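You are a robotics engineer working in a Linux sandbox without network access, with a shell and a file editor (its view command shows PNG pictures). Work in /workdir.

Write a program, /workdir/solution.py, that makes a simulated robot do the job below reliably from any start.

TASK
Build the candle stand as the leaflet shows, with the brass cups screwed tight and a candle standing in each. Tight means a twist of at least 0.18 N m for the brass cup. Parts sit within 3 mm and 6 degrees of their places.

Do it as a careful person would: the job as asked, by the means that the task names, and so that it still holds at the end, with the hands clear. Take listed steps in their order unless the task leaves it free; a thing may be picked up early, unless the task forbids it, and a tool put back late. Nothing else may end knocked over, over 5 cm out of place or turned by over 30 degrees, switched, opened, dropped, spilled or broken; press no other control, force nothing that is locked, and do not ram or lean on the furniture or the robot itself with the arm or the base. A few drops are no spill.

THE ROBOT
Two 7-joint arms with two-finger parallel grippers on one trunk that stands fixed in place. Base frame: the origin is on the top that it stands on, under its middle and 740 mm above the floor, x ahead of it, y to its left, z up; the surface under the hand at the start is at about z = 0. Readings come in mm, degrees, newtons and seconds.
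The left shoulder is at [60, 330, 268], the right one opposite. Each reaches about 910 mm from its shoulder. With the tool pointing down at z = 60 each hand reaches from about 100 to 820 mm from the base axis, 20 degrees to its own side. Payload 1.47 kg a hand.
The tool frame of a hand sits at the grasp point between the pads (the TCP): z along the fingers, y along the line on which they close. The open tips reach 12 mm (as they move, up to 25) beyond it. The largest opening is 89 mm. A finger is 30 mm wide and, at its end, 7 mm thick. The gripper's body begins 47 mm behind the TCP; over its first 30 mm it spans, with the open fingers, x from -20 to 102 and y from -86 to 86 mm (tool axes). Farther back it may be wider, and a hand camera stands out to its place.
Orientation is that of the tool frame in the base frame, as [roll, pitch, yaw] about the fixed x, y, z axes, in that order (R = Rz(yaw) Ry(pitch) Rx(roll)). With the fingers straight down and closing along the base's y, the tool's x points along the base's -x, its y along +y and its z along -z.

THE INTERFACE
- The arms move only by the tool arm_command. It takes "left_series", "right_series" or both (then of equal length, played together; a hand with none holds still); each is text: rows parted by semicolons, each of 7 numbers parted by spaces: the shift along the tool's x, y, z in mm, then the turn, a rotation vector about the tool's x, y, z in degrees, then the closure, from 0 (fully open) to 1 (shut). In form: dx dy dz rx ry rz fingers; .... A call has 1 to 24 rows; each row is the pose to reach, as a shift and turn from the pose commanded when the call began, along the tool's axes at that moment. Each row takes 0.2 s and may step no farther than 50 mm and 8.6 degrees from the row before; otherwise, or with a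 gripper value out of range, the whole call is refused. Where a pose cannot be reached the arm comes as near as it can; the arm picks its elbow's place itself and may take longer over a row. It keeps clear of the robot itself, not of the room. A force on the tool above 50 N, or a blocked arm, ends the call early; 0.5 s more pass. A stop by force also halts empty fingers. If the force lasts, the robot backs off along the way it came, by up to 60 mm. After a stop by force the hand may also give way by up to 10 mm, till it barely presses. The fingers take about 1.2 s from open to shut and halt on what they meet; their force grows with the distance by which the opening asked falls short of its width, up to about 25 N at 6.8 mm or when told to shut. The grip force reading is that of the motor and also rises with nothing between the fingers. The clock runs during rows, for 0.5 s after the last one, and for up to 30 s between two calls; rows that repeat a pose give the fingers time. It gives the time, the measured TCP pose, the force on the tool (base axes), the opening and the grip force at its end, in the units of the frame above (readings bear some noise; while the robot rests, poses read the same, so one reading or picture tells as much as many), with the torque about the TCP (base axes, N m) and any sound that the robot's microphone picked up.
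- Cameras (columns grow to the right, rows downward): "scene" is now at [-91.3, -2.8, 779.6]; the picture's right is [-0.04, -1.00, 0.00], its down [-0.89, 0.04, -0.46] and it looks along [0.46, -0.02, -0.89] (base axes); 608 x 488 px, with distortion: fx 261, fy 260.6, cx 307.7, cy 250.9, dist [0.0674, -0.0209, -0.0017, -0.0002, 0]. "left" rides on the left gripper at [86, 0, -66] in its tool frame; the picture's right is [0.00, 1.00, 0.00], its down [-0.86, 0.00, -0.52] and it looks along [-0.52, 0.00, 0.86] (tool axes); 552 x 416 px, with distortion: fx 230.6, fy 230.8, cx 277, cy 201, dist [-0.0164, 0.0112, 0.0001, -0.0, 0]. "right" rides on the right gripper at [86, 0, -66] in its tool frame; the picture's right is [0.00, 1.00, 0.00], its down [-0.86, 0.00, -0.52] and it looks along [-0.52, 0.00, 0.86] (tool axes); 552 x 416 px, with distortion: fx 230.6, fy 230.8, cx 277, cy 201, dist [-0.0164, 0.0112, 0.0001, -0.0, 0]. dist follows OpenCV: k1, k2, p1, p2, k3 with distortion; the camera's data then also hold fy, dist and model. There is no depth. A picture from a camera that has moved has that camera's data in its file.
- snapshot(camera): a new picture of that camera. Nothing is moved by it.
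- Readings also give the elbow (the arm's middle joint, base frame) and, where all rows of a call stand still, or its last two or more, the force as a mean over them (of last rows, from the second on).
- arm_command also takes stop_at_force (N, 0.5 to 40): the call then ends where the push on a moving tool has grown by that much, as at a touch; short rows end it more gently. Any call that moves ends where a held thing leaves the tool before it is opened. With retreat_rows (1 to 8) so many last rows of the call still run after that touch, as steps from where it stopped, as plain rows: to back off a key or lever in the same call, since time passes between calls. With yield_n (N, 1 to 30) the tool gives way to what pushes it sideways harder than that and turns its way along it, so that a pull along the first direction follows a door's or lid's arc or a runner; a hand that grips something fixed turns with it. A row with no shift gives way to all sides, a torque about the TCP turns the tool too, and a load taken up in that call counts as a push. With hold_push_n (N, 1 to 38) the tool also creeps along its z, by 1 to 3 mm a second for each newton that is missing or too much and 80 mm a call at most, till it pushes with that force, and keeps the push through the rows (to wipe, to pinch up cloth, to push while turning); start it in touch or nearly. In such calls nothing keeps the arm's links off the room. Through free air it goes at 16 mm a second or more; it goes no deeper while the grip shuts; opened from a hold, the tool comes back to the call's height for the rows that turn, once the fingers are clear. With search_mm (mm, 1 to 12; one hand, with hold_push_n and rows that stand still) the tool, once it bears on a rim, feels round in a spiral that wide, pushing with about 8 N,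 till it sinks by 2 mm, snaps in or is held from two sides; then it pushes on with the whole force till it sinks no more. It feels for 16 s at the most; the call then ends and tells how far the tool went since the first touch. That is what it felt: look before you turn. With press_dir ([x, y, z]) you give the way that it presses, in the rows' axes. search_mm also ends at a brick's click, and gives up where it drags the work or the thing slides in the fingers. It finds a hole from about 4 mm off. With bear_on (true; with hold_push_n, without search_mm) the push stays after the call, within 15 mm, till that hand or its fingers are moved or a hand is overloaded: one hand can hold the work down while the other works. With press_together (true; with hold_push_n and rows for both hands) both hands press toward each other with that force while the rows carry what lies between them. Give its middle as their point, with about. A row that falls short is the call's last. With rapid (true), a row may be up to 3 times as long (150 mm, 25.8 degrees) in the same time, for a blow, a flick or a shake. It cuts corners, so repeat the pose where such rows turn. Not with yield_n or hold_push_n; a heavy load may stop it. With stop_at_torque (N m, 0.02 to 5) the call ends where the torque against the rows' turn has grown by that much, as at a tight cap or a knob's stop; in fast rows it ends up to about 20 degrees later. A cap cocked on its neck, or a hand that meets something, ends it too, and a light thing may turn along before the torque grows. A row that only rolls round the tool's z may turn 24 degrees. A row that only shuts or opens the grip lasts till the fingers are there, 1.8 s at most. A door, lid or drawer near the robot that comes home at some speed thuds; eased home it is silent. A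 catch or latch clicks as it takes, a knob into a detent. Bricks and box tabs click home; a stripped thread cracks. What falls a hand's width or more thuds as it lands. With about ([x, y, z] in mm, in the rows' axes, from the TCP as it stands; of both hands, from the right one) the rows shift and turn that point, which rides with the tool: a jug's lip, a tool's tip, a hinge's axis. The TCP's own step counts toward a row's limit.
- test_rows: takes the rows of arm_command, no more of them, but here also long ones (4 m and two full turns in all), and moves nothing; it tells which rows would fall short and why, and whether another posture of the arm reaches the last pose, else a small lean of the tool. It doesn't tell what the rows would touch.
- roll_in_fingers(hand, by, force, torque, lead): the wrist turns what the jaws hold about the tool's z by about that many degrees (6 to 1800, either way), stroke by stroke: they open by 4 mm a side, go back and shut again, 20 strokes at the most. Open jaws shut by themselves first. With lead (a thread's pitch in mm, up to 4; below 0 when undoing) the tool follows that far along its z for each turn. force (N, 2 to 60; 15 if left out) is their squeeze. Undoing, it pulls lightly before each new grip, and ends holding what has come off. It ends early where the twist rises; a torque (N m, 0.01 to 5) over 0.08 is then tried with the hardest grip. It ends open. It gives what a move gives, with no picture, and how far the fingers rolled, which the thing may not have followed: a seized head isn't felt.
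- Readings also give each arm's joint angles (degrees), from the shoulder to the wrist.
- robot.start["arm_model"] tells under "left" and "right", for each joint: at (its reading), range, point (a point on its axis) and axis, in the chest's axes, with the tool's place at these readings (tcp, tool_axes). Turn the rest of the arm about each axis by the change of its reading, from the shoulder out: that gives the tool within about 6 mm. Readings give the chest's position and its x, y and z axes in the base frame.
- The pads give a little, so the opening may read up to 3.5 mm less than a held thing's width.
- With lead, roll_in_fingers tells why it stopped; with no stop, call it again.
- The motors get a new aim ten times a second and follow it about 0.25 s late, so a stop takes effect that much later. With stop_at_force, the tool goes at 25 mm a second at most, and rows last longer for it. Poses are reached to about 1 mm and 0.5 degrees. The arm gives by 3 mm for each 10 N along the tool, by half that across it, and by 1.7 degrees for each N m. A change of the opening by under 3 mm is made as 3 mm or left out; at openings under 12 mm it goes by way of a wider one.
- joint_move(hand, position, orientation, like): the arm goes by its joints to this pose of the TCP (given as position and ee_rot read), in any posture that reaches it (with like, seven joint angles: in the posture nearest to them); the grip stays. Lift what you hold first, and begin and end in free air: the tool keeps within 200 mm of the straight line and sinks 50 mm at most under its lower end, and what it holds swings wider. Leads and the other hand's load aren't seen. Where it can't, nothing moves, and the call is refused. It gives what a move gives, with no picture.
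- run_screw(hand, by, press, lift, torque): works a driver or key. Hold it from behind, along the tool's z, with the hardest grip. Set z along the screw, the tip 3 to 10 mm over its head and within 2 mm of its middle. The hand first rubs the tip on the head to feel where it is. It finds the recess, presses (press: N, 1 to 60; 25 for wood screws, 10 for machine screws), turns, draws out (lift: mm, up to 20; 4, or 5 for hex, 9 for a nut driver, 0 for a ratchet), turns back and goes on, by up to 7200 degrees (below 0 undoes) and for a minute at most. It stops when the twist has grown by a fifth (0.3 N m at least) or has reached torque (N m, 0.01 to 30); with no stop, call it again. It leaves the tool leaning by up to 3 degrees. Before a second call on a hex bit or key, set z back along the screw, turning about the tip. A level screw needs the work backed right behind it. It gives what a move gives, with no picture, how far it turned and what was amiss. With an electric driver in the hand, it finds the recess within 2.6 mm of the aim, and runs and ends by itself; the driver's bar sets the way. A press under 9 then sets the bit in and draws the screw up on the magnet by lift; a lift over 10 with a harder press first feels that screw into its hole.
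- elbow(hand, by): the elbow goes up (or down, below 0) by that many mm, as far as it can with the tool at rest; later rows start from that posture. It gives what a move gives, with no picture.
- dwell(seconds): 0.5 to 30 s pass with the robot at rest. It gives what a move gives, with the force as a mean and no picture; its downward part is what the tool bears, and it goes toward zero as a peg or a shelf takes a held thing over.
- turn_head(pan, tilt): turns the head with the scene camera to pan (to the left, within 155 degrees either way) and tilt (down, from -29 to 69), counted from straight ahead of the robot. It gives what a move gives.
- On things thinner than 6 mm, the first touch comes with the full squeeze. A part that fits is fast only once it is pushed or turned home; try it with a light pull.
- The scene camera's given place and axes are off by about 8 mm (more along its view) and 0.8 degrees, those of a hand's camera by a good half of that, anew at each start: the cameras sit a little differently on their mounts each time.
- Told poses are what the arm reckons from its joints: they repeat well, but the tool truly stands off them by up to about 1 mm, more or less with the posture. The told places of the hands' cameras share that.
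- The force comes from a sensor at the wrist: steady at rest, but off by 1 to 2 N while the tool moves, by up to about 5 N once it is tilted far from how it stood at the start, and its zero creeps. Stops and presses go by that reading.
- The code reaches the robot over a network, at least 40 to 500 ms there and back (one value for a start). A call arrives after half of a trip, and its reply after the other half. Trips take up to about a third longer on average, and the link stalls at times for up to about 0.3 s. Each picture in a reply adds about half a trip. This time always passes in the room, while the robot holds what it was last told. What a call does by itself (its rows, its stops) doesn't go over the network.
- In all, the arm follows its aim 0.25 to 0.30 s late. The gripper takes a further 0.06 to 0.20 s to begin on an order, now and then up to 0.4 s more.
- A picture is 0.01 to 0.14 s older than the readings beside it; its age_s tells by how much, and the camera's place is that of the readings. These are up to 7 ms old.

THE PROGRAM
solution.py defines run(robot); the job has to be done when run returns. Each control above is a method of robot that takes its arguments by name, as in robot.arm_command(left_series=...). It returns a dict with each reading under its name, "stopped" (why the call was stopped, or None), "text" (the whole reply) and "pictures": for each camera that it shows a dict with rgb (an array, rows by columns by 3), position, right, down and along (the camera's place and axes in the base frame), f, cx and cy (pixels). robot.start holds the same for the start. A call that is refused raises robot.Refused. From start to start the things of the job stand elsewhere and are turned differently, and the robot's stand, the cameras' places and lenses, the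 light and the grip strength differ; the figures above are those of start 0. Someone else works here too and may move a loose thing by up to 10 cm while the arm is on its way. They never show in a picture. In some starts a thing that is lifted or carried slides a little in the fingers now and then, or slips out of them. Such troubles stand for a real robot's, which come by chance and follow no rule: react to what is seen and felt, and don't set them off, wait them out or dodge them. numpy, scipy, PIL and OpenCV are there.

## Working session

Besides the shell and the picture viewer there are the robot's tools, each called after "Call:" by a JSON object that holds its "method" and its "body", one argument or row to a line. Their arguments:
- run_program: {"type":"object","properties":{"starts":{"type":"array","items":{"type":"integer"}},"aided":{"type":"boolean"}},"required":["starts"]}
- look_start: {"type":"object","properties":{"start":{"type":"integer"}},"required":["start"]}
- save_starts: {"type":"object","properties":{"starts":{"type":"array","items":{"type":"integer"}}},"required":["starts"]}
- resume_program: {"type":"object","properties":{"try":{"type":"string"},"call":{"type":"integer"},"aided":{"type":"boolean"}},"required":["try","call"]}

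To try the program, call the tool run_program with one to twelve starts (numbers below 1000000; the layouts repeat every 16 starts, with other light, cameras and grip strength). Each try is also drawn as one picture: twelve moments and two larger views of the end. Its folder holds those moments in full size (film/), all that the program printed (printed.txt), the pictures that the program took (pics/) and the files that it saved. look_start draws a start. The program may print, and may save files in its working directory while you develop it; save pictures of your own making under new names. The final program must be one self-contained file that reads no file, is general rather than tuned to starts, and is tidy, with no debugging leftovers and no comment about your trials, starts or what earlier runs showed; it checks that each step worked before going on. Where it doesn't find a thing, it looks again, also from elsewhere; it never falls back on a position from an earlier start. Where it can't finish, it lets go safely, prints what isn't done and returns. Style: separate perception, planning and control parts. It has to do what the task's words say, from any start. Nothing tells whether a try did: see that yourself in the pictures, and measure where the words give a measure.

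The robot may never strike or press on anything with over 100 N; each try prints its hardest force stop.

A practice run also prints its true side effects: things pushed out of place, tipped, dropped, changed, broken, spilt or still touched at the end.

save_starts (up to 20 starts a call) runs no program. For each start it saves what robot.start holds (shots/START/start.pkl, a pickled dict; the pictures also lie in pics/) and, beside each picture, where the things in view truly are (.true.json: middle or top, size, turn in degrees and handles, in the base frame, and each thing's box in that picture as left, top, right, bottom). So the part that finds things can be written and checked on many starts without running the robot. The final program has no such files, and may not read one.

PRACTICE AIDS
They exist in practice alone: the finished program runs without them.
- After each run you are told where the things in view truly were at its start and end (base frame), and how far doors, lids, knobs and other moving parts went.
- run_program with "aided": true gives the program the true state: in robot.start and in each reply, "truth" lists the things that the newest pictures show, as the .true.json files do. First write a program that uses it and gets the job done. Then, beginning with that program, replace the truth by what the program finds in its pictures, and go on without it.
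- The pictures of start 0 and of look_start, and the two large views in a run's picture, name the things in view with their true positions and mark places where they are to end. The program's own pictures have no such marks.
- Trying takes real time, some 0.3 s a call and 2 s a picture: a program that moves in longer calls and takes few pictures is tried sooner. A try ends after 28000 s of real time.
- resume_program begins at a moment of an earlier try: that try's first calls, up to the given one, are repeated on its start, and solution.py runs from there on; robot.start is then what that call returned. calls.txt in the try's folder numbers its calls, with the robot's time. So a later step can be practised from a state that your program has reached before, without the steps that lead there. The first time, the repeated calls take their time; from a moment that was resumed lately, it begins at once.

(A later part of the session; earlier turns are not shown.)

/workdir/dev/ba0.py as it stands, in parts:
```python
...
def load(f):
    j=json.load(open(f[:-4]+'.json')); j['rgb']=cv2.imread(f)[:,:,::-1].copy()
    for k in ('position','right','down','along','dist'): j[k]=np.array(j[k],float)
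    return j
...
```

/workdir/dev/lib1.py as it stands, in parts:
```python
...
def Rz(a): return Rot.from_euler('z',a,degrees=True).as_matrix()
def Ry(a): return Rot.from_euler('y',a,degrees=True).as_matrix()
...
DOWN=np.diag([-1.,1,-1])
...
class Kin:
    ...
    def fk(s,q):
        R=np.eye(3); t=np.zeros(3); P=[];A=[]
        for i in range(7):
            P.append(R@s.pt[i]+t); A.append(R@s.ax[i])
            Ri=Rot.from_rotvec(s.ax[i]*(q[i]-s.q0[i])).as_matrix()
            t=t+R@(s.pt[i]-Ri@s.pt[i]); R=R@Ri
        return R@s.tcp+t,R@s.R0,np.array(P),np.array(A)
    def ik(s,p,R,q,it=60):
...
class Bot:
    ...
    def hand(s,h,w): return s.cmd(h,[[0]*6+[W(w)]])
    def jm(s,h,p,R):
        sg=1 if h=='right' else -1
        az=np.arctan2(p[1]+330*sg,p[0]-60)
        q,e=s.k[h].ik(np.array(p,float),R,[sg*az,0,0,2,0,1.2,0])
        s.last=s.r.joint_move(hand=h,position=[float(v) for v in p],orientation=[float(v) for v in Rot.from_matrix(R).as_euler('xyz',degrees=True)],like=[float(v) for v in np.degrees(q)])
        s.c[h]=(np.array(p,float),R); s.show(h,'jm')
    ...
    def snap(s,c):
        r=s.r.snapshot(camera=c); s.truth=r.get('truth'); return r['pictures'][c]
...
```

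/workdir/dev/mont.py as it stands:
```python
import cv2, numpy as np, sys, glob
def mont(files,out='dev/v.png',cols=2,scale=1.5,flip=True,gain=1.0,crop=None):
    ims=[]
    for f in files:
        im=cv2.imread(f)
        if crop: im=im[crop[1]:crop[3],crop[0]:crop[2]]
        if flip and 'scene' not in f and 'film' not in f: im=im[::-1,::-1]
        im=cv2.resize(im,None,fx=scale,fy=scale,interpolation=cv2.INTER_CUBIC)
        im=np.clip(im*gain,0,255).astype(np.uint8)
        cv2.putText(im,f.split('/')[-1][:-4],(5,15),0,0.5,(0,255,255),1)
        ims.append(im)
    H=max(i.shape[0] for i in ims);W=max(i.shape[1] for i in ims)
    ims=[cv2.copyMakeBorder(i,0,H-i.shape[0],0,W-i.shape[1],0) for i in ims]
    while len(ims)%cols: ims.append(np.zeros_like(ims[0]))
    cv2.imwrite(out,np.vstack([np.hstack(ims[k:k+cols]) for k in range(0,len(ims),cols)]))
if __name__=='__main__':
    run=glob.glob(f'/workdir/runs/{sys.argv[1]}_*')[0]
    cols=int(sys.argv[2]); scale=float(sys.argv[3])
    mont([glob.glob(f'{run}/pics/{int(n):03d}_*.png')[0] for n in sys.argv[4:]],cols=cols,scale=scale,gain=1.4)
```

Call:
{"method": "run_program", "body": {
  "starts": [0,14,7],
  "aided": true
}}

```text
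start 0: the program ran to its end; ended at 176 s after 88 calls; force stops 0; side effects: none; picture: runs/005_start0/film.png
truly, at the start (base frame, mm): candle stand base middle [306.0, 33.0, 83.0], turned -91.0 degrees; pine knob middle [441.0, 206.0, 26.0], turned 90.0 degrees; white ball middle [445.0, -123.0, 27.0], turned -44.0 degrees; pine knob middle [375.0, 378.0, 26.0], turned -29.0 degrees; grey disc middle [204.0, -231.0, 16.0], turned -90.0 degrees; white ball middle [375.0, -365.0, 27.0], turned 177.0 degrees; grey disc middle [279.0, 242.0, 19.0], turned 176.0 degrees; pine knob middle [163.0, -64.0, 17.0], turned 148.0 degrees; white ball middle [112.0, 86.0, 19.0], turned -120.0 degrees; red candle middle [509.0, -199.0, 68.0], turned -91.0 degrees; red candle middle [508.0, -259.0, 68.0], turned -91.0 degrees; red candle middle [508.0, -319.0, 68.0], turned -91.0 degrees; brass cup middle [423.0, 137.0, 27.0], turned 108.0 degrees; brass cup middle [485.0, 97.0, 27.0], turned 8.0 degrees; brass cup middle [513.0, 184.0, 27.0], turned -174.0 degrees; candle stand work board middle [391.0, 33.0, 15.0], turned -91.0 degrees
truly, at the end (base frame, mm): candle stand base middle [305.0, 32.0, 83.0], turned -90.0 degrees; pine knob middle [306.0, 132.0, 54.0], turned 91.0 degrees; white ball middle [305.0, 133.0, 89.0], turned -74.0 degrees; pine knob middle [375.0, 378.0, 26.0], turned -29.0 degrees; grey disc middle [204.0, -231.0, 16.0], turned -90.0 degrees; white ball middle [375.0, -365.0, 27.0], turned 177.0 degrees; grey disc middle [279.0, 242.0, 19.0], turned 176.0 degrees; pine knob middle [163.0, -64.0, 17.0], turned 148.0 degrees; white ball middle [112.0, 86.0, 19.0], turned -120.0 degrees; red candle middle [305.0,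 132.0, 178.0], turned -121.0 degrees; red candle middle [508.0, -259.0, 68.0], turned -91.0 degrees; red candle middle [508.0, -319.0, 68.0], turned -91.0 degrees; brass cup middle [305.0, 132.0, 125.0], turned 116.0 degrees; brass cup middle [485.0, 97.0, 27.0], turned 8.0 degrees; brass cup middle [513.0, 184.0, 27.0], turned -174.0 degrees; candle stand work board middle [391.0, 33.0, 15.0], turned -91.0 degrees
 TRUE white ball [305.0, 133.0, 89.0] -74.0 0 {}
   TRUE brass cup [305.0, 132.0, 125.0] 116.0 0 {}
tight W331 t 143.2 p [305.1 132.  148.6] e [0. 0. 0.] [0. 0. 0.] F [1.3, -1.9, -0.3] T [0.35, 0.08, -0.1] w 28.1 24.9 q [  83  -33  -43  153  -27   55 -107] stopped in row 3 (left hand): the torque grew by the amount asked; the commanded pose is now the measured one
   TRUE candle stand base [305.0, 32.0, 83.0] -90.0 0 {}
   TRUE pine knob [305.0, 132.0, 54.0] 91.0 0 {}
   TRUE white ball [305.0, 133.0, 89.0] -74.0 0 {}
   TRUE brass cup [305.0, 132.0, 125.0] 116.0 0 {}
   TRUE candle stand base [305.0, 32.0, 83.0] -90.0 0 {}
   TRUE pine knob [305.0, 132.0, 54.0] 91.0 0 {}
   TRUE white ball [305.0, 133.0, 89.0] -74.0 0 {}
   TRUE brass cup [305.0, 132.0, 125.0] 116.0 0 {}
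jm W340 t 150.2 p [330.5 330.2 279.8] e [ 0.5  0.2 -0.2] [-0.1  0.2 -0. ] F [0.3, -0.7, 0.0] T [0.1, 0.04, 0.01] w 50.5 0.1 q [  0 -42   0 144   0  78  60]
jm W341 t 152.0 p [ 508.9 -199.   229.9] e [-0.1  0.  -0.1] [ 0.2 -0.1 -0.2] F [-0.1, -0.3, 0.5] T [0.04, -0.02, 0.0] w 60.0 0.0 q [ 15   0   1 117   0  63 106]
grip W345 t 155.0 p [ 509.1 -198.5  100. ] e [0.1 0.5 0. ] [-0.2 -0.1 -0.2] F [0.1, -0.6, 0.5] T [0.08, -0.02, -0.01] w 21.5 25.0 q [ 15  10   2 127  -1  42 107]
jm W355 t 163.1 p [305.  132.4 260.1] e [0.  0.4 0.1] [ 0.  -0.1 -0.2] F [0.2, -0.2, 0.2] T [0.03, 0.02, 0.0] w 21.5 25.0 q [  42   10   22  100   -4   70 -175]
candle (3, 0) W360 t 165.4 p [308.2 131.6 229.8] e [0. 0. 0.] [0. 0. 0.] F [0.0, -0.4, 1.0] T [0.03, -0.01, 0.0] w 21.5 25.4 q [  42   11   22  104   -5   66 -175] stopped in row 3 (right hand): FORCE
candle (2, 0) W364 t 167.7 p [306.  132.1 226.6] e [0. 0. 0.] [0. 0. 0.] F [-0.3, -0.7, 0.5] T [0.0, 0.08, 0.0] w 21.5 24.6 q [  42   11   22  104   -5   65 -174] stopped in row 4 (right hand): FORCE
candle (1, 0) W368 t 169.9 p [306.7 131.9 227.3] e [0. 0. 0.] [0. 0. 0.] F [-0.9, -0.7, 1.0] T [0.04, 0.1, 0.0] w 21.5 24.9 q [  42   11   22  104   -5   66 -175] stopped in row 4 (right hand): FORCE
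candle (0, 0) W373 t 172.8 p [305.3 132.3 209.9] e [0. 0. 0.] [0. 0. 0.] F [-0.3, -0.3, 0.9] T [0.02, -0.05, 0.0] w 21.5 25.0 q [  42   12   22  106   -5   63 -174] stopped in row 6 (right hand): FORCE
   TRUE candle stand base [305.0, 32.0, 83.0] -90.0 0 {}
   TRUE pine knob [306.0, 132.0, 54.0] 91.0 0 {}
   TRUE white ball [305.0, 133.0, 89.0] -74.0 0 {}
   TRUE red candle [305.0, 132.0, 178.0] -121.0 0 {}
   TRUE brass cup [305.0, 132.0, 125.0] 116.0 0 {}
end 09:12:50

start 14: the program ran to its end; ended at 22 s after 17 calls; force stops 0; side effects: pressed on wallx- with the arm or base; picture: runs/005_start14/film.png
truly, at the start (base frame, mm): candle stand base middle [177.0, -32.0, 79.0], turned -90.0 degrees; pine knob middle [535.0, 120.0, 26.0], turned -40.0 degrees; white ball middle [354.0, -127.0, 27.0], turned 18.0 degrees; pine knob middle [400.0, 307.0, 26.0], turned 129.0 degrees; grey disc middle [307.0, -19.0, 19.0], turned -124.0 degrees; white ball middle [435.0, -348.0, 27.0], turned -90.0 degrees; grey disc middle [327.0, 170.0, 19.0], turned 47.0 degrees; pine knob middle [88.0, 119.0, 17.0], turned -4.0 degrees; white ball middle [334.0, 68.0, 27.0], turned 52.0 degrees; red candle middle [509.0, -259.0, 68.0], turned -90.0 degrees; red candle middle [508.0, -319.0, 68.0], turned -90.0 degrees; red candle middle [508.0, -379.0, 68.0], turned -90.0 degrees; brass cup middle [494.0, -4.0, 27.0], turned 179.0 degrees; brass cup middle [537.0, -70.0, 27.0], turned 119.0 degrees; brass cup middle [397.0, -48.0, 27.0], turned 97.0 degrees; candle stand work board middle [391.0, -28.0, 15.0], turned -90.0 degrees
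truly, at the end (base frame, mm): candle stand base middle [270.0, -262.0, 83.0], turned -45.0 degrees; pine knob middle [535.0, 120.0, 26.0], turned -40.0 degrees; white ball middle [354.0, -127.0, 27.0], turned 18.0 degrees; pine knob middle [400.0, 307.0, 26.0], turned 129.0 degrees; grey disc middle [307.0, -19.0, 19.0], turned -124.0 degrees; white ball middle [435.0, -348.0, 27.0], turned -90.0 degrees; grey disc middle [327.0, 170.0, 19.0], turned 47.0 degrees; pine knob middle [88.0, 119.0, 17.0], turned -4.0 degrees; white ball middle [334.0, 68.0, 27.0], turned 52.0 degrees; red candle middle [509.0, -259.0, 68.0], turned -90.0 degrees; red candle middle [508.0, -319.0, 68.0], turned -90.0 degrees; red candle middle [508.0, -379.0, 68.0], turned -90.0 degrees; brass cup middle [494.0, -4.0, 27.0], turned 179.0 degrees; brass cup middle [537.0, -70.0, 27.0], turned 119.0 degrees; brass cup middle [397.0, -48.0, 27.0], turned 97.0 degrees; candle stand work board middle [391.0, -28.0, 15.0], turned -90.0 degrees
begin 09:06:30
jm W6 t 4.3 p [330.3 400.1 279.8] e [ 0.3  0.1 -0.2] [ 0.  0. -0.] F [0.0, 0.0, 0.4] T [0.01, 0.0, 0.01] w 88.8 0.0 q [-15 -40   0 143   0  77  45]
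jm W8 t 5.9 p [167.1 -32.6 229.5] e [-0.9 -0.6 -0.5] [-0.2 -0.1 -0.1] F [0.1, 0.1, -0.1] T [-0.01, 0.02, 0.0] w 88.8 0.1 q [  69  -30    1  145    0   66 -110]
   TRUE candle stand base [177.0, -32.0, 79.0] -90.0 7 {}
grip W16 t 8.9 p [168.9 -32.2 132.3] e [-0.1 -0.2  0.3] [-0.1 -0.1 -0.2] F [0.0, 0.5, -0.1] T [0.01, -0.01, 0.01] w 7.6 28.2 q [  69  -22    1  155    0   46 -110]
lift W23 t 11.7 p [168.8 -32.6 191.7] e [-0.2 -0.6 -0.3] [-0.2  0.  -0.2] F [0.0, 0.2, -5.6] T [-0.04, 0.04, 0.0] w 7.6 27.7 q [  69  -28    1  150    1   59 -110]
   TRUE candle stand base [174.0, -33.0, 137.0] -89.0 1 {}
moved W30 t 14.9 p [ 270.5 -266.4  190.7] e [0. 0. 0.] [0. 0. 0.] F [0.2, -1.1, -5.4] T [-0.14, -0.04, -0.03] w 7.6 27.2 q [  56  -63  -33  162  -30   79 -169] the right forearm leant on something, up to 258 N hardest press of base, trunk or arm so far: 255 N stops so far: 1 stopped in row 8 (right hand): the arm was blocked (forearm on something outside); the commanded pose is now the measured one
   TRUE candle stand base [274.0, -260.0, 136.0] -47.0 1 {}
down W38 t 18.7 p [ 266.3 -265.8  173.7] e [0. 0. 0.] [0. 0. 0.] F [-0.1, 0.4, -5.3] T [-0.02, 0.02, 0.0] w 7.6 27.7 q [  58  -63  -36  164  -32   78 -167] the right forearm leant on something, up to 120 N hardest press of base, trunk or arm so far: 255 N stops so far: 3 stopped in row 3 (right hand): the arm was blocked (forearm on something outside); the commanded pose is now the measured one
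   TRUE candle stand base [270.0, -262.0, 83.0] -45.0 0 {}
end 09:07:14

start 7: the program crashed; ended at 11 s after 4 calls; force stops 0; side effects: none; picture: runs/005_start7/film.png
truly, at the start (base frame, mm): candle stand base middle [252.0, 76.0, 83.0], turned -90.0 degrees; pine knob middle [425.0, 155.0, 26.0], turned 6.0 degrees; white ball middle [447.0, -93.0, 27.0], turned 28.0 degrees; pine knob middle [374.0, 396.0, 26.0], turned 167.0 degrees; grey disc middle [103.0, 22.0, 10.0], turned 58.0 degrees; white ball middle [402.0, -207.0, 27.0], turned -21.0 degrees; grey disc middle [250.0, 337.0, 19.0], turned 149.0 degrees; pine knob middle [113.0, 180.0, 17.0], turned 66.0 degrees; white ball middle [62.0, -146.0, 18.0], turned 110.0 degrees; red candle middle [457.0, -154.0, 68.0], turned -90.0 degrees; red candle middle [457.0, -214.0, 68.0], turned -90.0 degrees; red candle middle [457.0, -274.0, 68.0], turned -90.0 degrees; brass cup middle [371.0, 251.0, 27.0], turned -158.0 degrees; brass cup middle [365.0, -36.0, 27.0], turned 163.0 degrees; brass cup middle [447.0, 94.0, 27.0], turned 42.0 degrees; candle stand leaflet middle [624.0, 95.0, 133.0], turned -90.0 degrees
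truly, at the end (base frame, mm): candle stand base middle [252.0, 76.0, 83.0], turned -90.0 degrees; pine knob middle [425.0, 155.0, 26.0], turned 6.0 degrees; white ball middle [447.0, -93.0, 27.0], turned 28.0 degrees; pine knob middle [374.0, 396.0, 26.0], turned 167.0 degrees; grey disc middle [103.0, 22.0, 10.0], turned 58.0 degrees; white ball middle [402.0, -207.0, 27.0], turned -21.0 degrees; grey disc middle [250.0, 337.0, 19.0], turned 149.0 degrees; pine knob middle [113.0, 180.0, 17.0], turned 66.0 degrees; white ball middle [62.0, -146.0, 18.0], turned 110.0 degrees; red candle middle [457.0, -154.0, 68.0], turned -90.0 degrees; red candle middle [457.0, -214.0, 68.0], turned -90.0 degrees; red candle middle [457.0, -274.0, 68.0], turned -90.0 degrees; brass cup middle [371.0, 251.0, 27.0], turned -158.0 degrees; brass cup middle [365.0, -36.0, 27.0], turned 163.0 degrees; brass cup middle [447.0, 94.0, 27.0], turned 42.0 degrees; candle stand work board middle [337.0, 76.0, 15.0], turned -90.0 degrees
begin 09:06:29
jm W6 t 4.9 p [ 329.9 -260.2  280.2] e [-0.1 -0.2  0.2] [ 0.  -0.2 -0.2] F [0.5, -0.2, 0.2] T [0.03, 0.08, 0.01] w 88.8 0.0 q [ 13 -40   1 143   1  77  74]
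jm W13 t 10.9 p [169.5 119.7 200.2] e [-0.5 -0.3  0.2] [-0.1  0.2 -0.3] F [0.1, 0.0, -0.2] T [0.01, 0.01, 0.0] w 88.8 0.1 q [  63  -49   -1  160    0   68 -118]
Traceback (most recent call last):
  File "solution.py", line 149, in run
    else: expC(b)
          ~~~~^^^
  File "solution.py", line 138, in expC
    b.jm(h,p,Rz(yaw+(180 if yaw==150 else 0) if False else {-150:-0,-100:-90,150:-20}[yaw])@DOWN); b.snap(h)
    ~~~~^^^^^^^^^^^^^^^^^^^^^^^^^^^^^^^^^^^^^^^^^^^^^^^^^^^^^^^^^^^^^^^^^^^^^^^^^^^^^^^^^^^^^^^^^
  File "solution.py", line 68, in jm
    s.last=s.r.joint_move(hand=h,position=[float(v) for v in p],orientation=[float(v) for v in Rot.from_matrix(R).as_euler('xyz',degrees=True)],like=[float(v) for v in np.degrees(q)])
           ~~~~~~~~~~~~~~^^^^^^^^^^^^^^^^^^^^^^^^^^^^^^^^^^^^^^^^^^^^^^^^^^^^^^^^^^^^^^^^^^^^^^^^^^^^^^^^^^^^^^^^^^^^^^^^^^^^^^^^^^^^^^^^^^^^^^^^^^^^^^^^^^^^^^^^^^^^^^^^^^^^^^^^^^^^^^
Refused: it found no way there; nothing moved
```

```bash
cd /workdir; grep -v "TRUE \(pine\|white\)" runs/005_start0/printed.txt | cut -c1-330 | sed 's/TRUE candle stand//' | head -64
```

```text
begin 09:06:30
jm W7 t 5.1 p [ 330.3 -259.9  280. ] e [0.3 0.1 0. ] [ 0.  -0.2  0.1] F [0.1, 0.0, 0.3] T [0.01, 0.02, 0.01] w 88.7 0.0 q [ 13 -40   1 143   1  77  74]
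jm W12 t 8.2 p [441.1 206.  229.8] e [ 0.1  0.  -0.2] [ 0.   0.  -0.1] F [0.3, -0.2, 0.3] T [0.02, 0.04, 0.0] w 88.7 0.1 q [ 17 -13   1 130   0  63 108]
grip W18 t 11.6 p [440.5 206.2  35.9] e [-0.5  0.2 -0.1] [-0.1  0.  -0. ] F [0.0, -0.4, 0.4] T [0.06, -0.03, 0.0] w 34.8 25.0 q [ 16   9   2 144   0  28 108]
jm W24 t 14.7 p [306.9 133.4 229.7] e [-0.4 -0.4 -0.3] [ 0.   0.1 -0. ] F [0.1, -0.2, -0.1] T [0.03, 0.01, 0.0] w 34.8 24.5 q [ 36 -31   2 145   1  66 127]
above plain (1.5, 0) W26 t 16.0 p [308.1 134.2 144.5] e [-0.7  0.4 -0.5] [-0.  0. -0.] F [-0.1, 0.2, -0.1] T [-0.03, 0.0, 0.0] w 34.8 24.7 q [ 35 -24   4 155   2  49 127]
  res W31 t 17.7 p [309.4 133.5 142.4] e [0. 0. 0.] [0. 0. 0.] F [0.2, -0.2, -0.1] T [0.03, 0.03, 0.0] w 34.8 24.8 q [ 34 -23   4 155   2  48 127] stopped in row 6 (left hand): FORCE
    base [306.0, 33.0, 83.0] -91.0 0 {}
above yield (1.5, 0) W35 t 19.7 p [308.  134.3 144.8] e [-0.8  0.5 -0.2] [0.  0.1 0. ] F [0.1, -0.1, -0.3] T [0.02, 0.02, 0.0] w 34.8 25.0 q [ 34 -24   4 154   2  49 127]
  res W40 t 21.5 p [308.4 133.7 141.4] e [0. 0. 0.] [0. 0. 0.] F [-0.9, -0.1, 0.7] T [-0.02, 0.02, 0.0] w 34.8 25.0 q [ 34 -23   4 155   2  48 126] stopped in row 6 (left hand): FORCE
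    base [306.0, 33.0, 83.0] -91.0 0 {}
above yield (0, 2.2) W46 t 23.6 p [307.2 136.3 144.9] e [-0.1  0.3 -0.1] [0. 0. 0.] F [0.1, 0.0, -0.1] T [0.01, 0.01, 0.0] w 34.8 24.8 q [ 34 -24   4 155   2  49 126]
  res W51 t 25.4 p [307.7 135.6 141.7] e [0. 0. 0.] [0. 0. 0.] F [-0.4, 0.1, 0.8] T [0.02, 0.02, 0.0] w 34.8 25.1 q [ 34 -24   4 155   2  48 126] stopped in row 6 (left hand): FORCE
    base [306.0, 33.0, 83.0] -91.0 0 {}
above hold (-2, 0) W56 t 27.4 p [305.3 134.  145.3] e [0.  0.2 0.3] [0. 0. 0.] F [0.2, -0.1, -0.3] T [0.01, 0.03, 0.0] w 34.8 25.0 q [ 34 -24   5 155   3  49 126]
  res W63 t 29.7 p [306.6 133.2 124.4] e [0. 0. 0.] [0. 0. 0.] F [1.3, -0.6, -0.6] T [-0.03, -0.02, 0.0] w 34.8 24.4 q [ 34 -21   5 157   3  44 126]
    base [306.0, 34.0, 83.0] -90.0 0 {}
above search (1.5, 0) W68 t 31.7 p [308.2 134.8 145.1] e [-0.6  1.   0.1] [ 0.   0.1 -0. ] F [-0.2, -0.2, -0.4] T [0.03, -0.02, 0.0] w 34.8 24.7 q [ 33 -24   5 155   3  49 126]
  res W102 t 42.8 p [305.5 133.7  82.9] e [0. 0. 0.] [0. 0. 0.] F [0.1, -0.2, -0.2] T [0.03, 0.01, 0.01] w 34.8 25.2 q [ 32 -16   8 161   2  33 128] the left tool went since the first touch: [-2.8, -0.8, -58.2]
    base [306.0, 34.0, 83.0] -90.0 0 {}
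above search (0, -3) W108 t 45.0 p [307.6 130.6 145.3] e [ 0.3 -0.2  0.3] [0.2 0.2 0.1] F [0.0, -0.3, -0.2] T [0.05, -0.01, 0.0] w 34.8 24.4 q [ 32 -25   8 155   3  48 127]
  res W150 t 59.5 p [305.2 133.5  71. ] e [0. 0. 0.] [0. 0. 0.] F [-0.1, -0.1, -0.2] T [0.0, 0.01, 0.01] w 34.8 25.0 q [ 30 -13  10 161   2  31 128] the left tool went since the first touch: [-3.1, 3.9, -70.6]
    base [306.0, 34.0, 83.0] -90.0 0 {}
jm W159 t 64.9 p [329.9 329.9 279.8] e [-0.1 -0.1 -0.2] [-0.2 -0.3 -0. ] F [0.3, -0.2, -0.2] T [0.03, 0.04, 0.01] w 59.7 0.1 q [ -1 -42   1 144   0  78  59]
jm W162 t 66.8 p [ 445.2 -123.   229.8] e [ 0.2  0.  -0.2] [ 0.  -0.   0.2] F [0.2, 0.0, 0.5] T [0.0, 0.03, -0.01] w 88.7 0.1 q [ 25  -6   3 123   0  63 118]
grip W167 t 70.2 p [ 444.6 -122.8   39. ] e [-0.4  0.2  0. ] [ 0.1 -0.1  0.2] F [-0.2, 0.0, 0.7] T [-0.03, -0.01, -0.01] w 39.1 24.9 q [ 25  14   3 136  -2  31 119]
jm W180 t 78.5 p [306.9 133.8 230. ] e [-0.1 -0.2  0. ] [-0.2 -0.3 -0.1] F [-0.1, -0.5, 0.5] T [0.07, -0.01, 0.0] w 39.1 24.8 q [  45   11   19  104   -4   66 -175]
ball W210 t 89.4 p [306.6 132.3 100.9] e [0. 0. 0.] [0. 0. 0.] F [0.0, -1.4, 2.8] T [-0.04, -0.06, -0.01] w 39.1 25.0 q [  44   20   19  114   -9   46 -172] the right tool went since the first touch: [-0.3, -1.9, 0.0] stopped in row 2 (right hand): it sank and bears again, or is held from two sides; the commanded pose is now the
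jm W222 t 98.2 p [ 330.  -260.   279.9] e [ 0.   0.  -0.1] [-0.1  0.  -0.1] F [0.0, -0.1, 0.5] T [0.0, 0.0, 0.0] w 60.0 0.0 q [ 13 -40   1 143   1  77  74]
jm W225 t 100.2 p [423.3 136.4 229.2] e [ 0.3 -0.6 -0.8] [-0.2  0.3 -0. ] F [0.1, -0.5, -0.5] T [0.06, 0.01, 0.01] w 59.7 0.0 q [ 26 -11   2 128   1  63 118]
grip W231 t 103.6 p [422.6 137.   51. ] e [-0.4  0.   0. ] [-0.1 -0.1 -0.1] F [0.4, -0.2, 0.1] T [0.04, 0.05, 0.01] w 28.1 25.5 q [ 26   8   2 141   0  31 118]
jm W237 t 106.6 p [305.8 132.3 229.2] e [-0.8  0.  -0.8] [-0.1 -0.  -0. ] F [0.0, -0.2, -1.2] T [0.03, 0.01, 0.01] w 28.1 25.0 q [ 36 -31   2 145   2  66 137]
cup W255 t 112.2 p [304.8 131.9 152.5] e [0. 0. 0.] [0. 0. 0.] F [0.9, -0.7, 0.4] T [0.06, 0.05, 0.01] w 28.1 25.0 q [ 35 -25   4 154   2  51 137] the left tool went since the first touch: [-3.6, -0.3, -5.5] stopped in row 2 (left hand): it sank and bears again, or is held from two sides; the commanded pose is now the measured o
    base [305.0, 32.0, 83.0] -90.0 0 {}
   TRUE brass cup [305.0, 132.0, 129.0] 117.0 0 {}
turn W268 t 115.8 p [304.9 132.3 151.9] e [0.1 0.4 0.4] [ 0.1 -0.1  0.3] F [1.6, -0.6, -0.5] T [0.05, 0.09, -0.02] w 28.1 25.2 q [  85  -34  -45  153  -29   56 -113]
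back W272 t 119.5 p [304.8 131.4 151.6] e [-0.  -0.5  0.1] [ 0.1 -0.1  0.4] F [0.2, -0.1, 0.2] T [0.02, 0.02, 0.0] w 37.1 0.0 q [ 35 -25   5 154   2  50 138]
    base [305.0, 32.0, 83.0] -90.0 0 {}
   TRUE brass cup [305.0, 132.0, 128.0] -159.0 0 {}
turn W284 t 123.8 p [305.1 132.1 150.9] e [0.3 0.2 0.3] [ 0.1  0.1 -0.1] F [0.2, -1.2, 0.2] T [-0.14, 0.04, -0.01] w 28.1 24.6 q [  86  -35  -46  153  -29   57 -114]
back W288 t 127.5 p [304.9 131.6 150.5] e [ 0.1 -0.3 -0.1] [-0.3 -0.2  0.3] F [0.3, -0.2, 0.1] T [0.02, 0.05, 0.01] w 37.1 0.0 q [ 34 -25   5 155   3  50 137]
    base [305.0, 32.0, 83.0] -90.0 0 {}
   TRUE brass cup [305.0, 132.0, 127.0] -73.0 0 {}
turn W301 t 131.4 p [305.3 132.2 149.7] e [0.5 0.3 0.1] [ 0.1 -0.1  0.1] F [0.0, 0.8, -0.2] T [-0.11, 0.03, -0.01] w 28.4 25.2 q [  85  -34  -46  153  -29   56 -114]
back W305 t 135.2 p [304.9 132.2 149.4] e [ 0.1  0.3 -0.2] [-0.1 -0.   0.1] F [0.5, -0.3, 0.0] T [0.05, 0.07, 0.01] w 36.8 0.0 q [ 34 -25   5 154   3  50 137]
    base [305.0, 32.0, 83.0] -90.0 0 {}
   TRUE brass cup [305.0, 132.0, 126.0] 12.0 0 {}
turn W318 t 139.2 p [305.1 132.  148.6] e [0. 0. 0.] [0. 0. 0.] F [1.5, -1.9, -0.2] T [0.13, 0.0, -0.06] w 28.1 25.0 q [  82  -32  -42  153  -26   55 -102] stopped in row 13 (left hand): the torque grew by the amount asked; the commanded pose is now the measured one
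tight W321 t 140.5 p [305.2 132.  148.6] e [0. 0. 0.] [0. 0. 0.] F [-0.6, 0.8, 1.1] T [-0.1, 0.03, 0.03] w 28.1 24.6 q [  82  -33  -43  153  -27   55 -104] stopped in row 3 (left hand): the torque grew by the amount asked; the commanded pose is now the measured one
    base [305.0, 32.0, 83.0] -90.0 0 {}
   TRUE brass cup [305.0, 132.0, 125.0] 118.0 0 {}
tight W326 t 141.9 p [305.2 132.  148.6] e [0. 0. 0.] [0. 0. 0.] F [-0.5, 0.4, 1.2] T [-0.18, 0.03, -0.08] w 28.1 25.7 q [  83  -33  -43  153  -27   55 -107] stopped in row 3 (left hand): the torque grew by the amount asked; the commanded pose is now the measured one
    base [305.0, 32.0, 83.0] -90.0 0 {}
   TRUE brass cup [305.0, 132.0, 125.0] 116.0 0 {}
tight W331 t 143.2 p [305.1 132.  148.6] e [0. 0. 0.] [0. 0. 0.] F [1.3, -1.9, -0.3] T [0.35, 0.08, -0.1] w 28.1 24.9 q [  83  -33  -43  153  -27   55 -107] stopped in row 3 (left hand): the torque grew by the amount asked; the commanded pose is now the measured one
    base [305.0, 32.0, 83.0] -90.0 0 {}
   TRUE brass cup [305.0, 132.0, 125.0] 116.0 0 {}
    base [305.0, 32.0, 83.0] -90.0 0 {}
   TRUE brass cup [305.0, 132.0, 125.0] 116.0 0 {}
jm W340 t 150.2 p [330.5 330.2 279.8] e [ 0.5  0.2 -0.2] [-0.1  0.2 -0. ] F [0.3, -0.7, 0.0] T [0.1, 0.04, 0.01] w 50.5 0.1 q [  0 -42   0 144   0  78  60]
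jm W341 t 152.0 p [ 508.9 -199.   229.9] e [-0.1  0.  -0.1] [ 0.2 -0.1 -0.2] F [-0.1, -0.3, 0.5] T [0.04, -0.02, 0.0] w 60.0 0.0 q [ 15   0   1 117   0  63 106]
grip W345 t 155.0 p [ 509.1 -198.5  100. ] e [0.1 0.5 0. ] [-0.2 -0.1 -0.2] F [0.1, -0.6, 0.5] T [0.08, -0.02, -0.01] w 21.5 25.0 q [ 15  10   2 127  -1  42 107]
jm W355 t 163.1 p [305.  132.4 260.1] e [0.  0.4 0.1] [ 0.  -0.1 -0.2] F [0.2, -0.2, 0.2] T [0.03, 0.02, 0.0] w 21.5 25.0 q [  42   10   22  100   -4   70 -175]
candle (3, 0) W360 t 165.4 p [308.2 131.6 229.8] e [0. 0. 0.] [0. 0. 0.] F [0.0, -0.4, 1.0] T [0.03, -0.01, 0.0] w 21.5 25.4 q [  42   11   22  104   -5   66 -175] stopped in row 3 (right hand): FORCE
```

```bash
cd /workdir; cat > dev/k2.py <<'E'
exec(open('dev/lib1.py').read())
d=pickle.load(open('shots/0/start.pkl','rb'))
K={h:Kin(d['arm_model'][h],np.array(d['chest position'])) for h in ('left','right')}
def follow(k,q,dp,rv,n=60,w=np.ones(7)):
    q=np.radians(np.array(q,float)); p0,R0,_,_=k.fk(q)
    for i in range(1,n+1):
        p=p0+np.array(dp)*i/n; R=Rot.from_rotvec(np.radians(rv)*i/n).as_matrix()@R0
        for _ in range(2):
            pp,RR,P,A=k.fk(q); e=np.r_[(p-pp)/300,Rot.from_matrix(R@RR.T).as_rotvec()]
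            J=np.vstack([np.cross(A,pp-P).T/300,A.T]); q=q+w*(np.linalg.pinv(J*w)@e)
    return np.degrees(q),k.fk(q)[2][3]
print(follow(K['left'],[35,-25,4,154,2,51,137],[0,0,0],[0,0,-276]),'real [85 -34 -45 153 -29 56 -113]',K['left'].fk(np.radians([85,-34,-45,153,-29,56,-113]))[2][3])
print(follow(K['right'],[69,-28,1,150,1,59,-110],[101.7,-233.8,0],[0,0,35]),'real [56 -63 -33 162 -30 79 -169]',K['right'].fk(np.radians([56,-63,-33,162,-30,79,-169]))[2][3])
print(follow(K['right'],[29.1,5.3,8.6,99.8,-0.8,75.0,-142.0],[-32.1,55.9,-64.1],[0,-31.8,0]),'real [35.0, -2.3, 16.6, 126.9, -38.0, 41.0, -102.0]')
print(follow(K['left'],[36,-31,2,145,1,66,127],[-2,0,-158],[0,0,0]),'real ~[33 -13  7 161 2 31 128]')
E
python3 dev/k2.py; python3 dev/mont.py 005 1 2 $(ls runs/005_start0/pics | grep png | tail -3 | cut -c1-3) >/dev/null 2>&1; ls runs/005_start7/pics runs/005_start14/pics | grep png
```

```text
begin 09:17:07
(array([  86.3,  -35.2,  -46.1,  152.4,  -29.5,   57.4, -113.5]), array([ 88.4, 471.4, 528.3])) real [85 -34 -45 153 -29 56 -113] [ 85.  465.9 531.6]
(array([  52.7,  -62.2,  -30.4,  163. ,  -28. ,   77.9, -170.2]), array([ -63.3, -535.3,  444.8])) real [56 -63 -33 162 -30 79 -169] [ -51.4 -545.8  440.2]
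(array([  35.1,   -2.4,   16.4,  127. ,  -37.9,   40.9, -102.2]), array([  82.5, -295.7,  562.7])) real [35.0, -2.3, 16.6, 126.9, -38.0, 41.0, -102.0]
(array([ 35.9, -12.8,   2.7, 160. ,   0.9,  32.9, 127.5]), array([ 46.8, 336.3, 565.2])) real ~[33 -13  7 161 2 31 128]
000_left.png
000_right.png
000_scene.png
004_right.png
006_right.png
008_right.png
012_right.png
014_right.png
021_right.png
000_left.png
000_right.png
000_scene.png
004_left.png
```

```bash
cd /workdir; cat > dev/t5.py <<'E'
def survey_poses(h):
    s=1 if h=='right' else -1
    P=[((470,-330,320),180,0),((470,-70,320),180,0),((330,-110,290),200,-12),((400,-230,300),110,0),((400,-230,260),50,0),((400,-230,260),-90,0),((430,-200,200),180,20),((430,-200,230),150,-25)]
    return [([p[0],p[1]*s,p[2]],Rz(yaw*s)@Ry(-t)@DOWN) for p,yaw,t in P]
def park(h):
    s=1 if h=='right' else -1
    return [340,-400*s,300],Rz(180)@DOWN
def run(robot):
    b=Bot(robot); log=[]
    order=('right','left') if -robot.start['right_position'][1]>robot.start['left_position'][1] else ('left','right')
    for h in order: b.jm(h,*park(h))
    log.append(('scene',b.snap('scene'),b.truth))
    for h in ('right','left'):
        for k,(p,R) in enumerate(survey_poses(h)):
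            b.jm(h,p,R)
            if k==6: b.hand(h,40)
            if k==7: b.hand(h,20)
            log.append((h,b.snap(h),b.truth,b.last[h+'_position'],b.last[h+'_ee_rot'],b.last[h+'_width']))
        b.hand(h,88.7); b.jm(h,*park(h))
    if abs(robot.start['left_position'][1]-672.5)<3:
        b.jm('right',[400,-80,200],Rz(180)@DOWN)
        b.jm('left',[400,120,320],Rz(-90)@Ry(-50)@DOWN); b.snap('left')
        b.jm('right',[400,-80,200],Rz(90)@DOWN); b.snap('left')
        b.hand('right',55); b.snap('left'); b.hand('right',25); b.snap('left'); b.hand('right',88.7)
        b.jm('right',*park('right')); b.snap('left')
        b.jm('left',[330,200,260],Rz(180)@DOWN)
        b.jm('left',[200,130,190],Rz(-140)@Ry(-25)@DOWN); b.snap('left')
        b.jm('left',[190,0,220],Rz(180)@DOWN); b.snap('left')
    for e in log: e[1].pop('rgb')
    pickle.dump(log,open('log.pkl','wb'))
E
cat dev/lib1.py dev/t5.py > solution.py
cat > dev/k3.py <<'E'
exec(open('solution.py').read())
for st in range(16):
  d=pickle.load(open(f'shots/{st}/start.pkl','rb'))
  for h in ('right','left'):
    k=Kin(d['arm_model'][h],np.array(d['chest position'])); sg=1 if h=='right' else -1
    q0=np.radians(d[h+'_joint angles'])
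    for p,R in ([park(h)]+survey_poses(h)+[park(h)] if st==0 else [park(h)]):
        q,e=k.ik(np.array(p,float),R,[sg*np.arctan2(p[1]+330*sg,p[0]-60),0,0,2,0,1.2,0])
        ys=[];zs=[];ym=[]
        for t in np.linspace(0,1,11):
            pp,RR,P,A=k.fk(q0+(q-q0)*t); corner=P[4]-A[4]*sg*342.5
            ys.append(min(P[3][1]*sg,corner[1]*sg,P[2][1]*sg,P[4][1]*sg)); zs.append(pp[2]); ym.append(pp[1]*sg)
        if st==0 or h=='right': print(st,h,p,np.degrees(q).round(),'ymin %.0f zmin %.0f tcp y %.0f..%.0f'%(min(ys),min(zs),min(ym),max(ym)))
        q0=q
E
python3 dev/k3.py
```

```text
begin 09:17:54
0 right [340, -400, 300] [-14. -38.   0. 138.   0.  80. -14.] ymin -382 zmin 294 tcp y -400..-24
0 right [470, -330, 320] [ -0. -13.  -0. 116.   0.  78.  -0.] ymin -382 zmin 300 tcp y -400..-330
0 right [470, -70, 320] [ 32.   1.  -0. 100.   0.  78.  32.] ymin -339 zmin 320 tcp y -330..-70
0 right [330, -110, 290] [ 42. -35.  -0. 141.  -5.  63.  24.] ymin -442 zmin 290 tcp y -110..-70
0 right [400, -230, 300] [ 16. -24.  -0. 129.   0.  76.  86.] ymin -442 zmin 290 tcp y -230..-110
0 right [400, -230, 260] [ 16. -24.  -0. 135.   0.  69. 146.] ymin -364 zmin 260 tcp y -230..-230
0 right [400, -230, 260] [ 16. -24.  -0. 135.   0.  69. -74.] ymin -363 zmin 260 tcp y -230..-230
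0 right [430, -200, 200] [ 16.   2.   0. 117.   6.  80.  14.] ymin -363 zmin 200 tcp y -230..-200
0 right [430, -200, 230] [ 29. -24.   0. 145. -29.  49.  76.] ymin -388 zmin 200 tcp y -216..-200
0 right [340, -400, 300] [-14. -38.   0. 138.   0.  80. -14.] ymin -388 zmin 230 tcp y -400..-200
0 left [340, 400, 300] [-14. -38.   0. 138.   0.  80. -14.] ymin -603 zmin 300 tcp y -672..-400
0 left [470, 330, 320] [  0. -13.  -0. 116.   0.  78.   0.] ymin -381 zmin 300 tcp y -400..-330
0 left [470, 70, 320] [ 32.   1.  -0. 100.   0.  78.  32.] ymin -339 zmin 320 tcp y -330..-70
0 left [330, 110, 290] [ 42. -35.  -0. 141.  -5.  63.  24.] ymin -442 zmin 290 tcp y -110..-70
0 left [400, 230, 300] [ 16. -24.  -0. 129.   0.  76.  86.] ymin -442 zmin 290 tcp y -230..-110
0 left [400, 230, 260] [ 16. -24.  -0. 135.   0.  69. 146.] ymin -364 zmin 260 tcp y -230..-230
0 left [400, 230, 260] [ 16. -24.  -0. 135.   0.  69. -74.] ymin -363 zmin 260 tcp y -230..-230
0 left [430, 200, 200] [ 16.   2.   0. 117.   6.  80.  14.] ymin -363 zmin 200 tcp y -230..-200
0 left [430, 200, 230] [ 29. -24.   0. 145. -29.  49.  76.] ymin -388 zmin 200 tcp y -216..-200
0 left [340, 400, 300] [-14. -38.   0. 138.   0.  80. -14.] ymin -388 zmin 230 tcp y -400..-200
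1 right [340, -400, 300] [-14. -38.   0. 138.  -0.  80. -14.] ymin -382 zmin 300 tcp y -400..-67
2 right [340, -400, 300] [-14. -38.   0. 138.   0.  80. -14.] ymin -476 zmin 300 tcp y -400..-191
3 right [340, -400, 300] [-14. -38.   0. 138.   0.  80. -14.] ymin -426 zmin 300 tcp y -400..-121
4 right [340, -400, 300] [-14. -38.   0. 138.  -0.  80. -14.] ymin -551 zmin 300 tcp y -400..-300
5 right [340, -400, 300] [-14. -38.   0. 138.   0.  80. -14.] ymin -424 zmin 291 tcp y -400..-139
6 right [340, -400, 300] [-14. -38.   0. 138.  -0.  80. -14.] ymin -382 zmin 273 tcp y -400..-108
7 right [340, -400, 300] [-14. -38.   0. 138.  -0.  80. -14.] ymin -382 zmin 300 tcp y -400..18
8 right [340, -400, 300] [-14. -38.   0. 138.  -0.  80. -14.] ymin -459 zmin 300 tcp y -400..-158
9 right [340, -400, 300] [-14. -38.   0. 138.   0.  80. -14.] ymin -381 zmin 274 tcp y -400..-132
10 right [340, -400, 300] [-14. -38.   0. 138.  -0.  80. -14.] ymin -382 zmin 300 tcp y -400..-76
11 right [340, -400, 300] [-14. -38.   0. 138.   0.  80. -14.] ymin -438 zmin 285 tcp y -400..-193
12 right [340, -400, 300] [-14. -38.   0. 138.  -0.  80. -14.] ymin -382 zmin 268 tcp y -400..-108
13 right [340, -400, 300] [-14. -38.   0. 138.   0.  80. -14.] ymin -454 zmin 300 tcp y -400..-158
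14 right [340, -400, 300] [-14. -38.   0. 138.   0.  80. -14.] ymin -387 zmin 300 tcp y -400..-91
15 right [340, -400, 300] [-14. -38.   0. 138.  -0.  80. -14.] ymin -435 zmin 300 tcp y -400..-132
```

```bash
cd /workdir; sed -i "s/^DOWN=/import sys; _so=sys.stdout; sys.stdout=open('out.txt','w',buffering=1)\nDOWN=/" dev/lib1.py; cat dev/lib1.py dev/t5.py > solution.py
```

```text
(no output)
```

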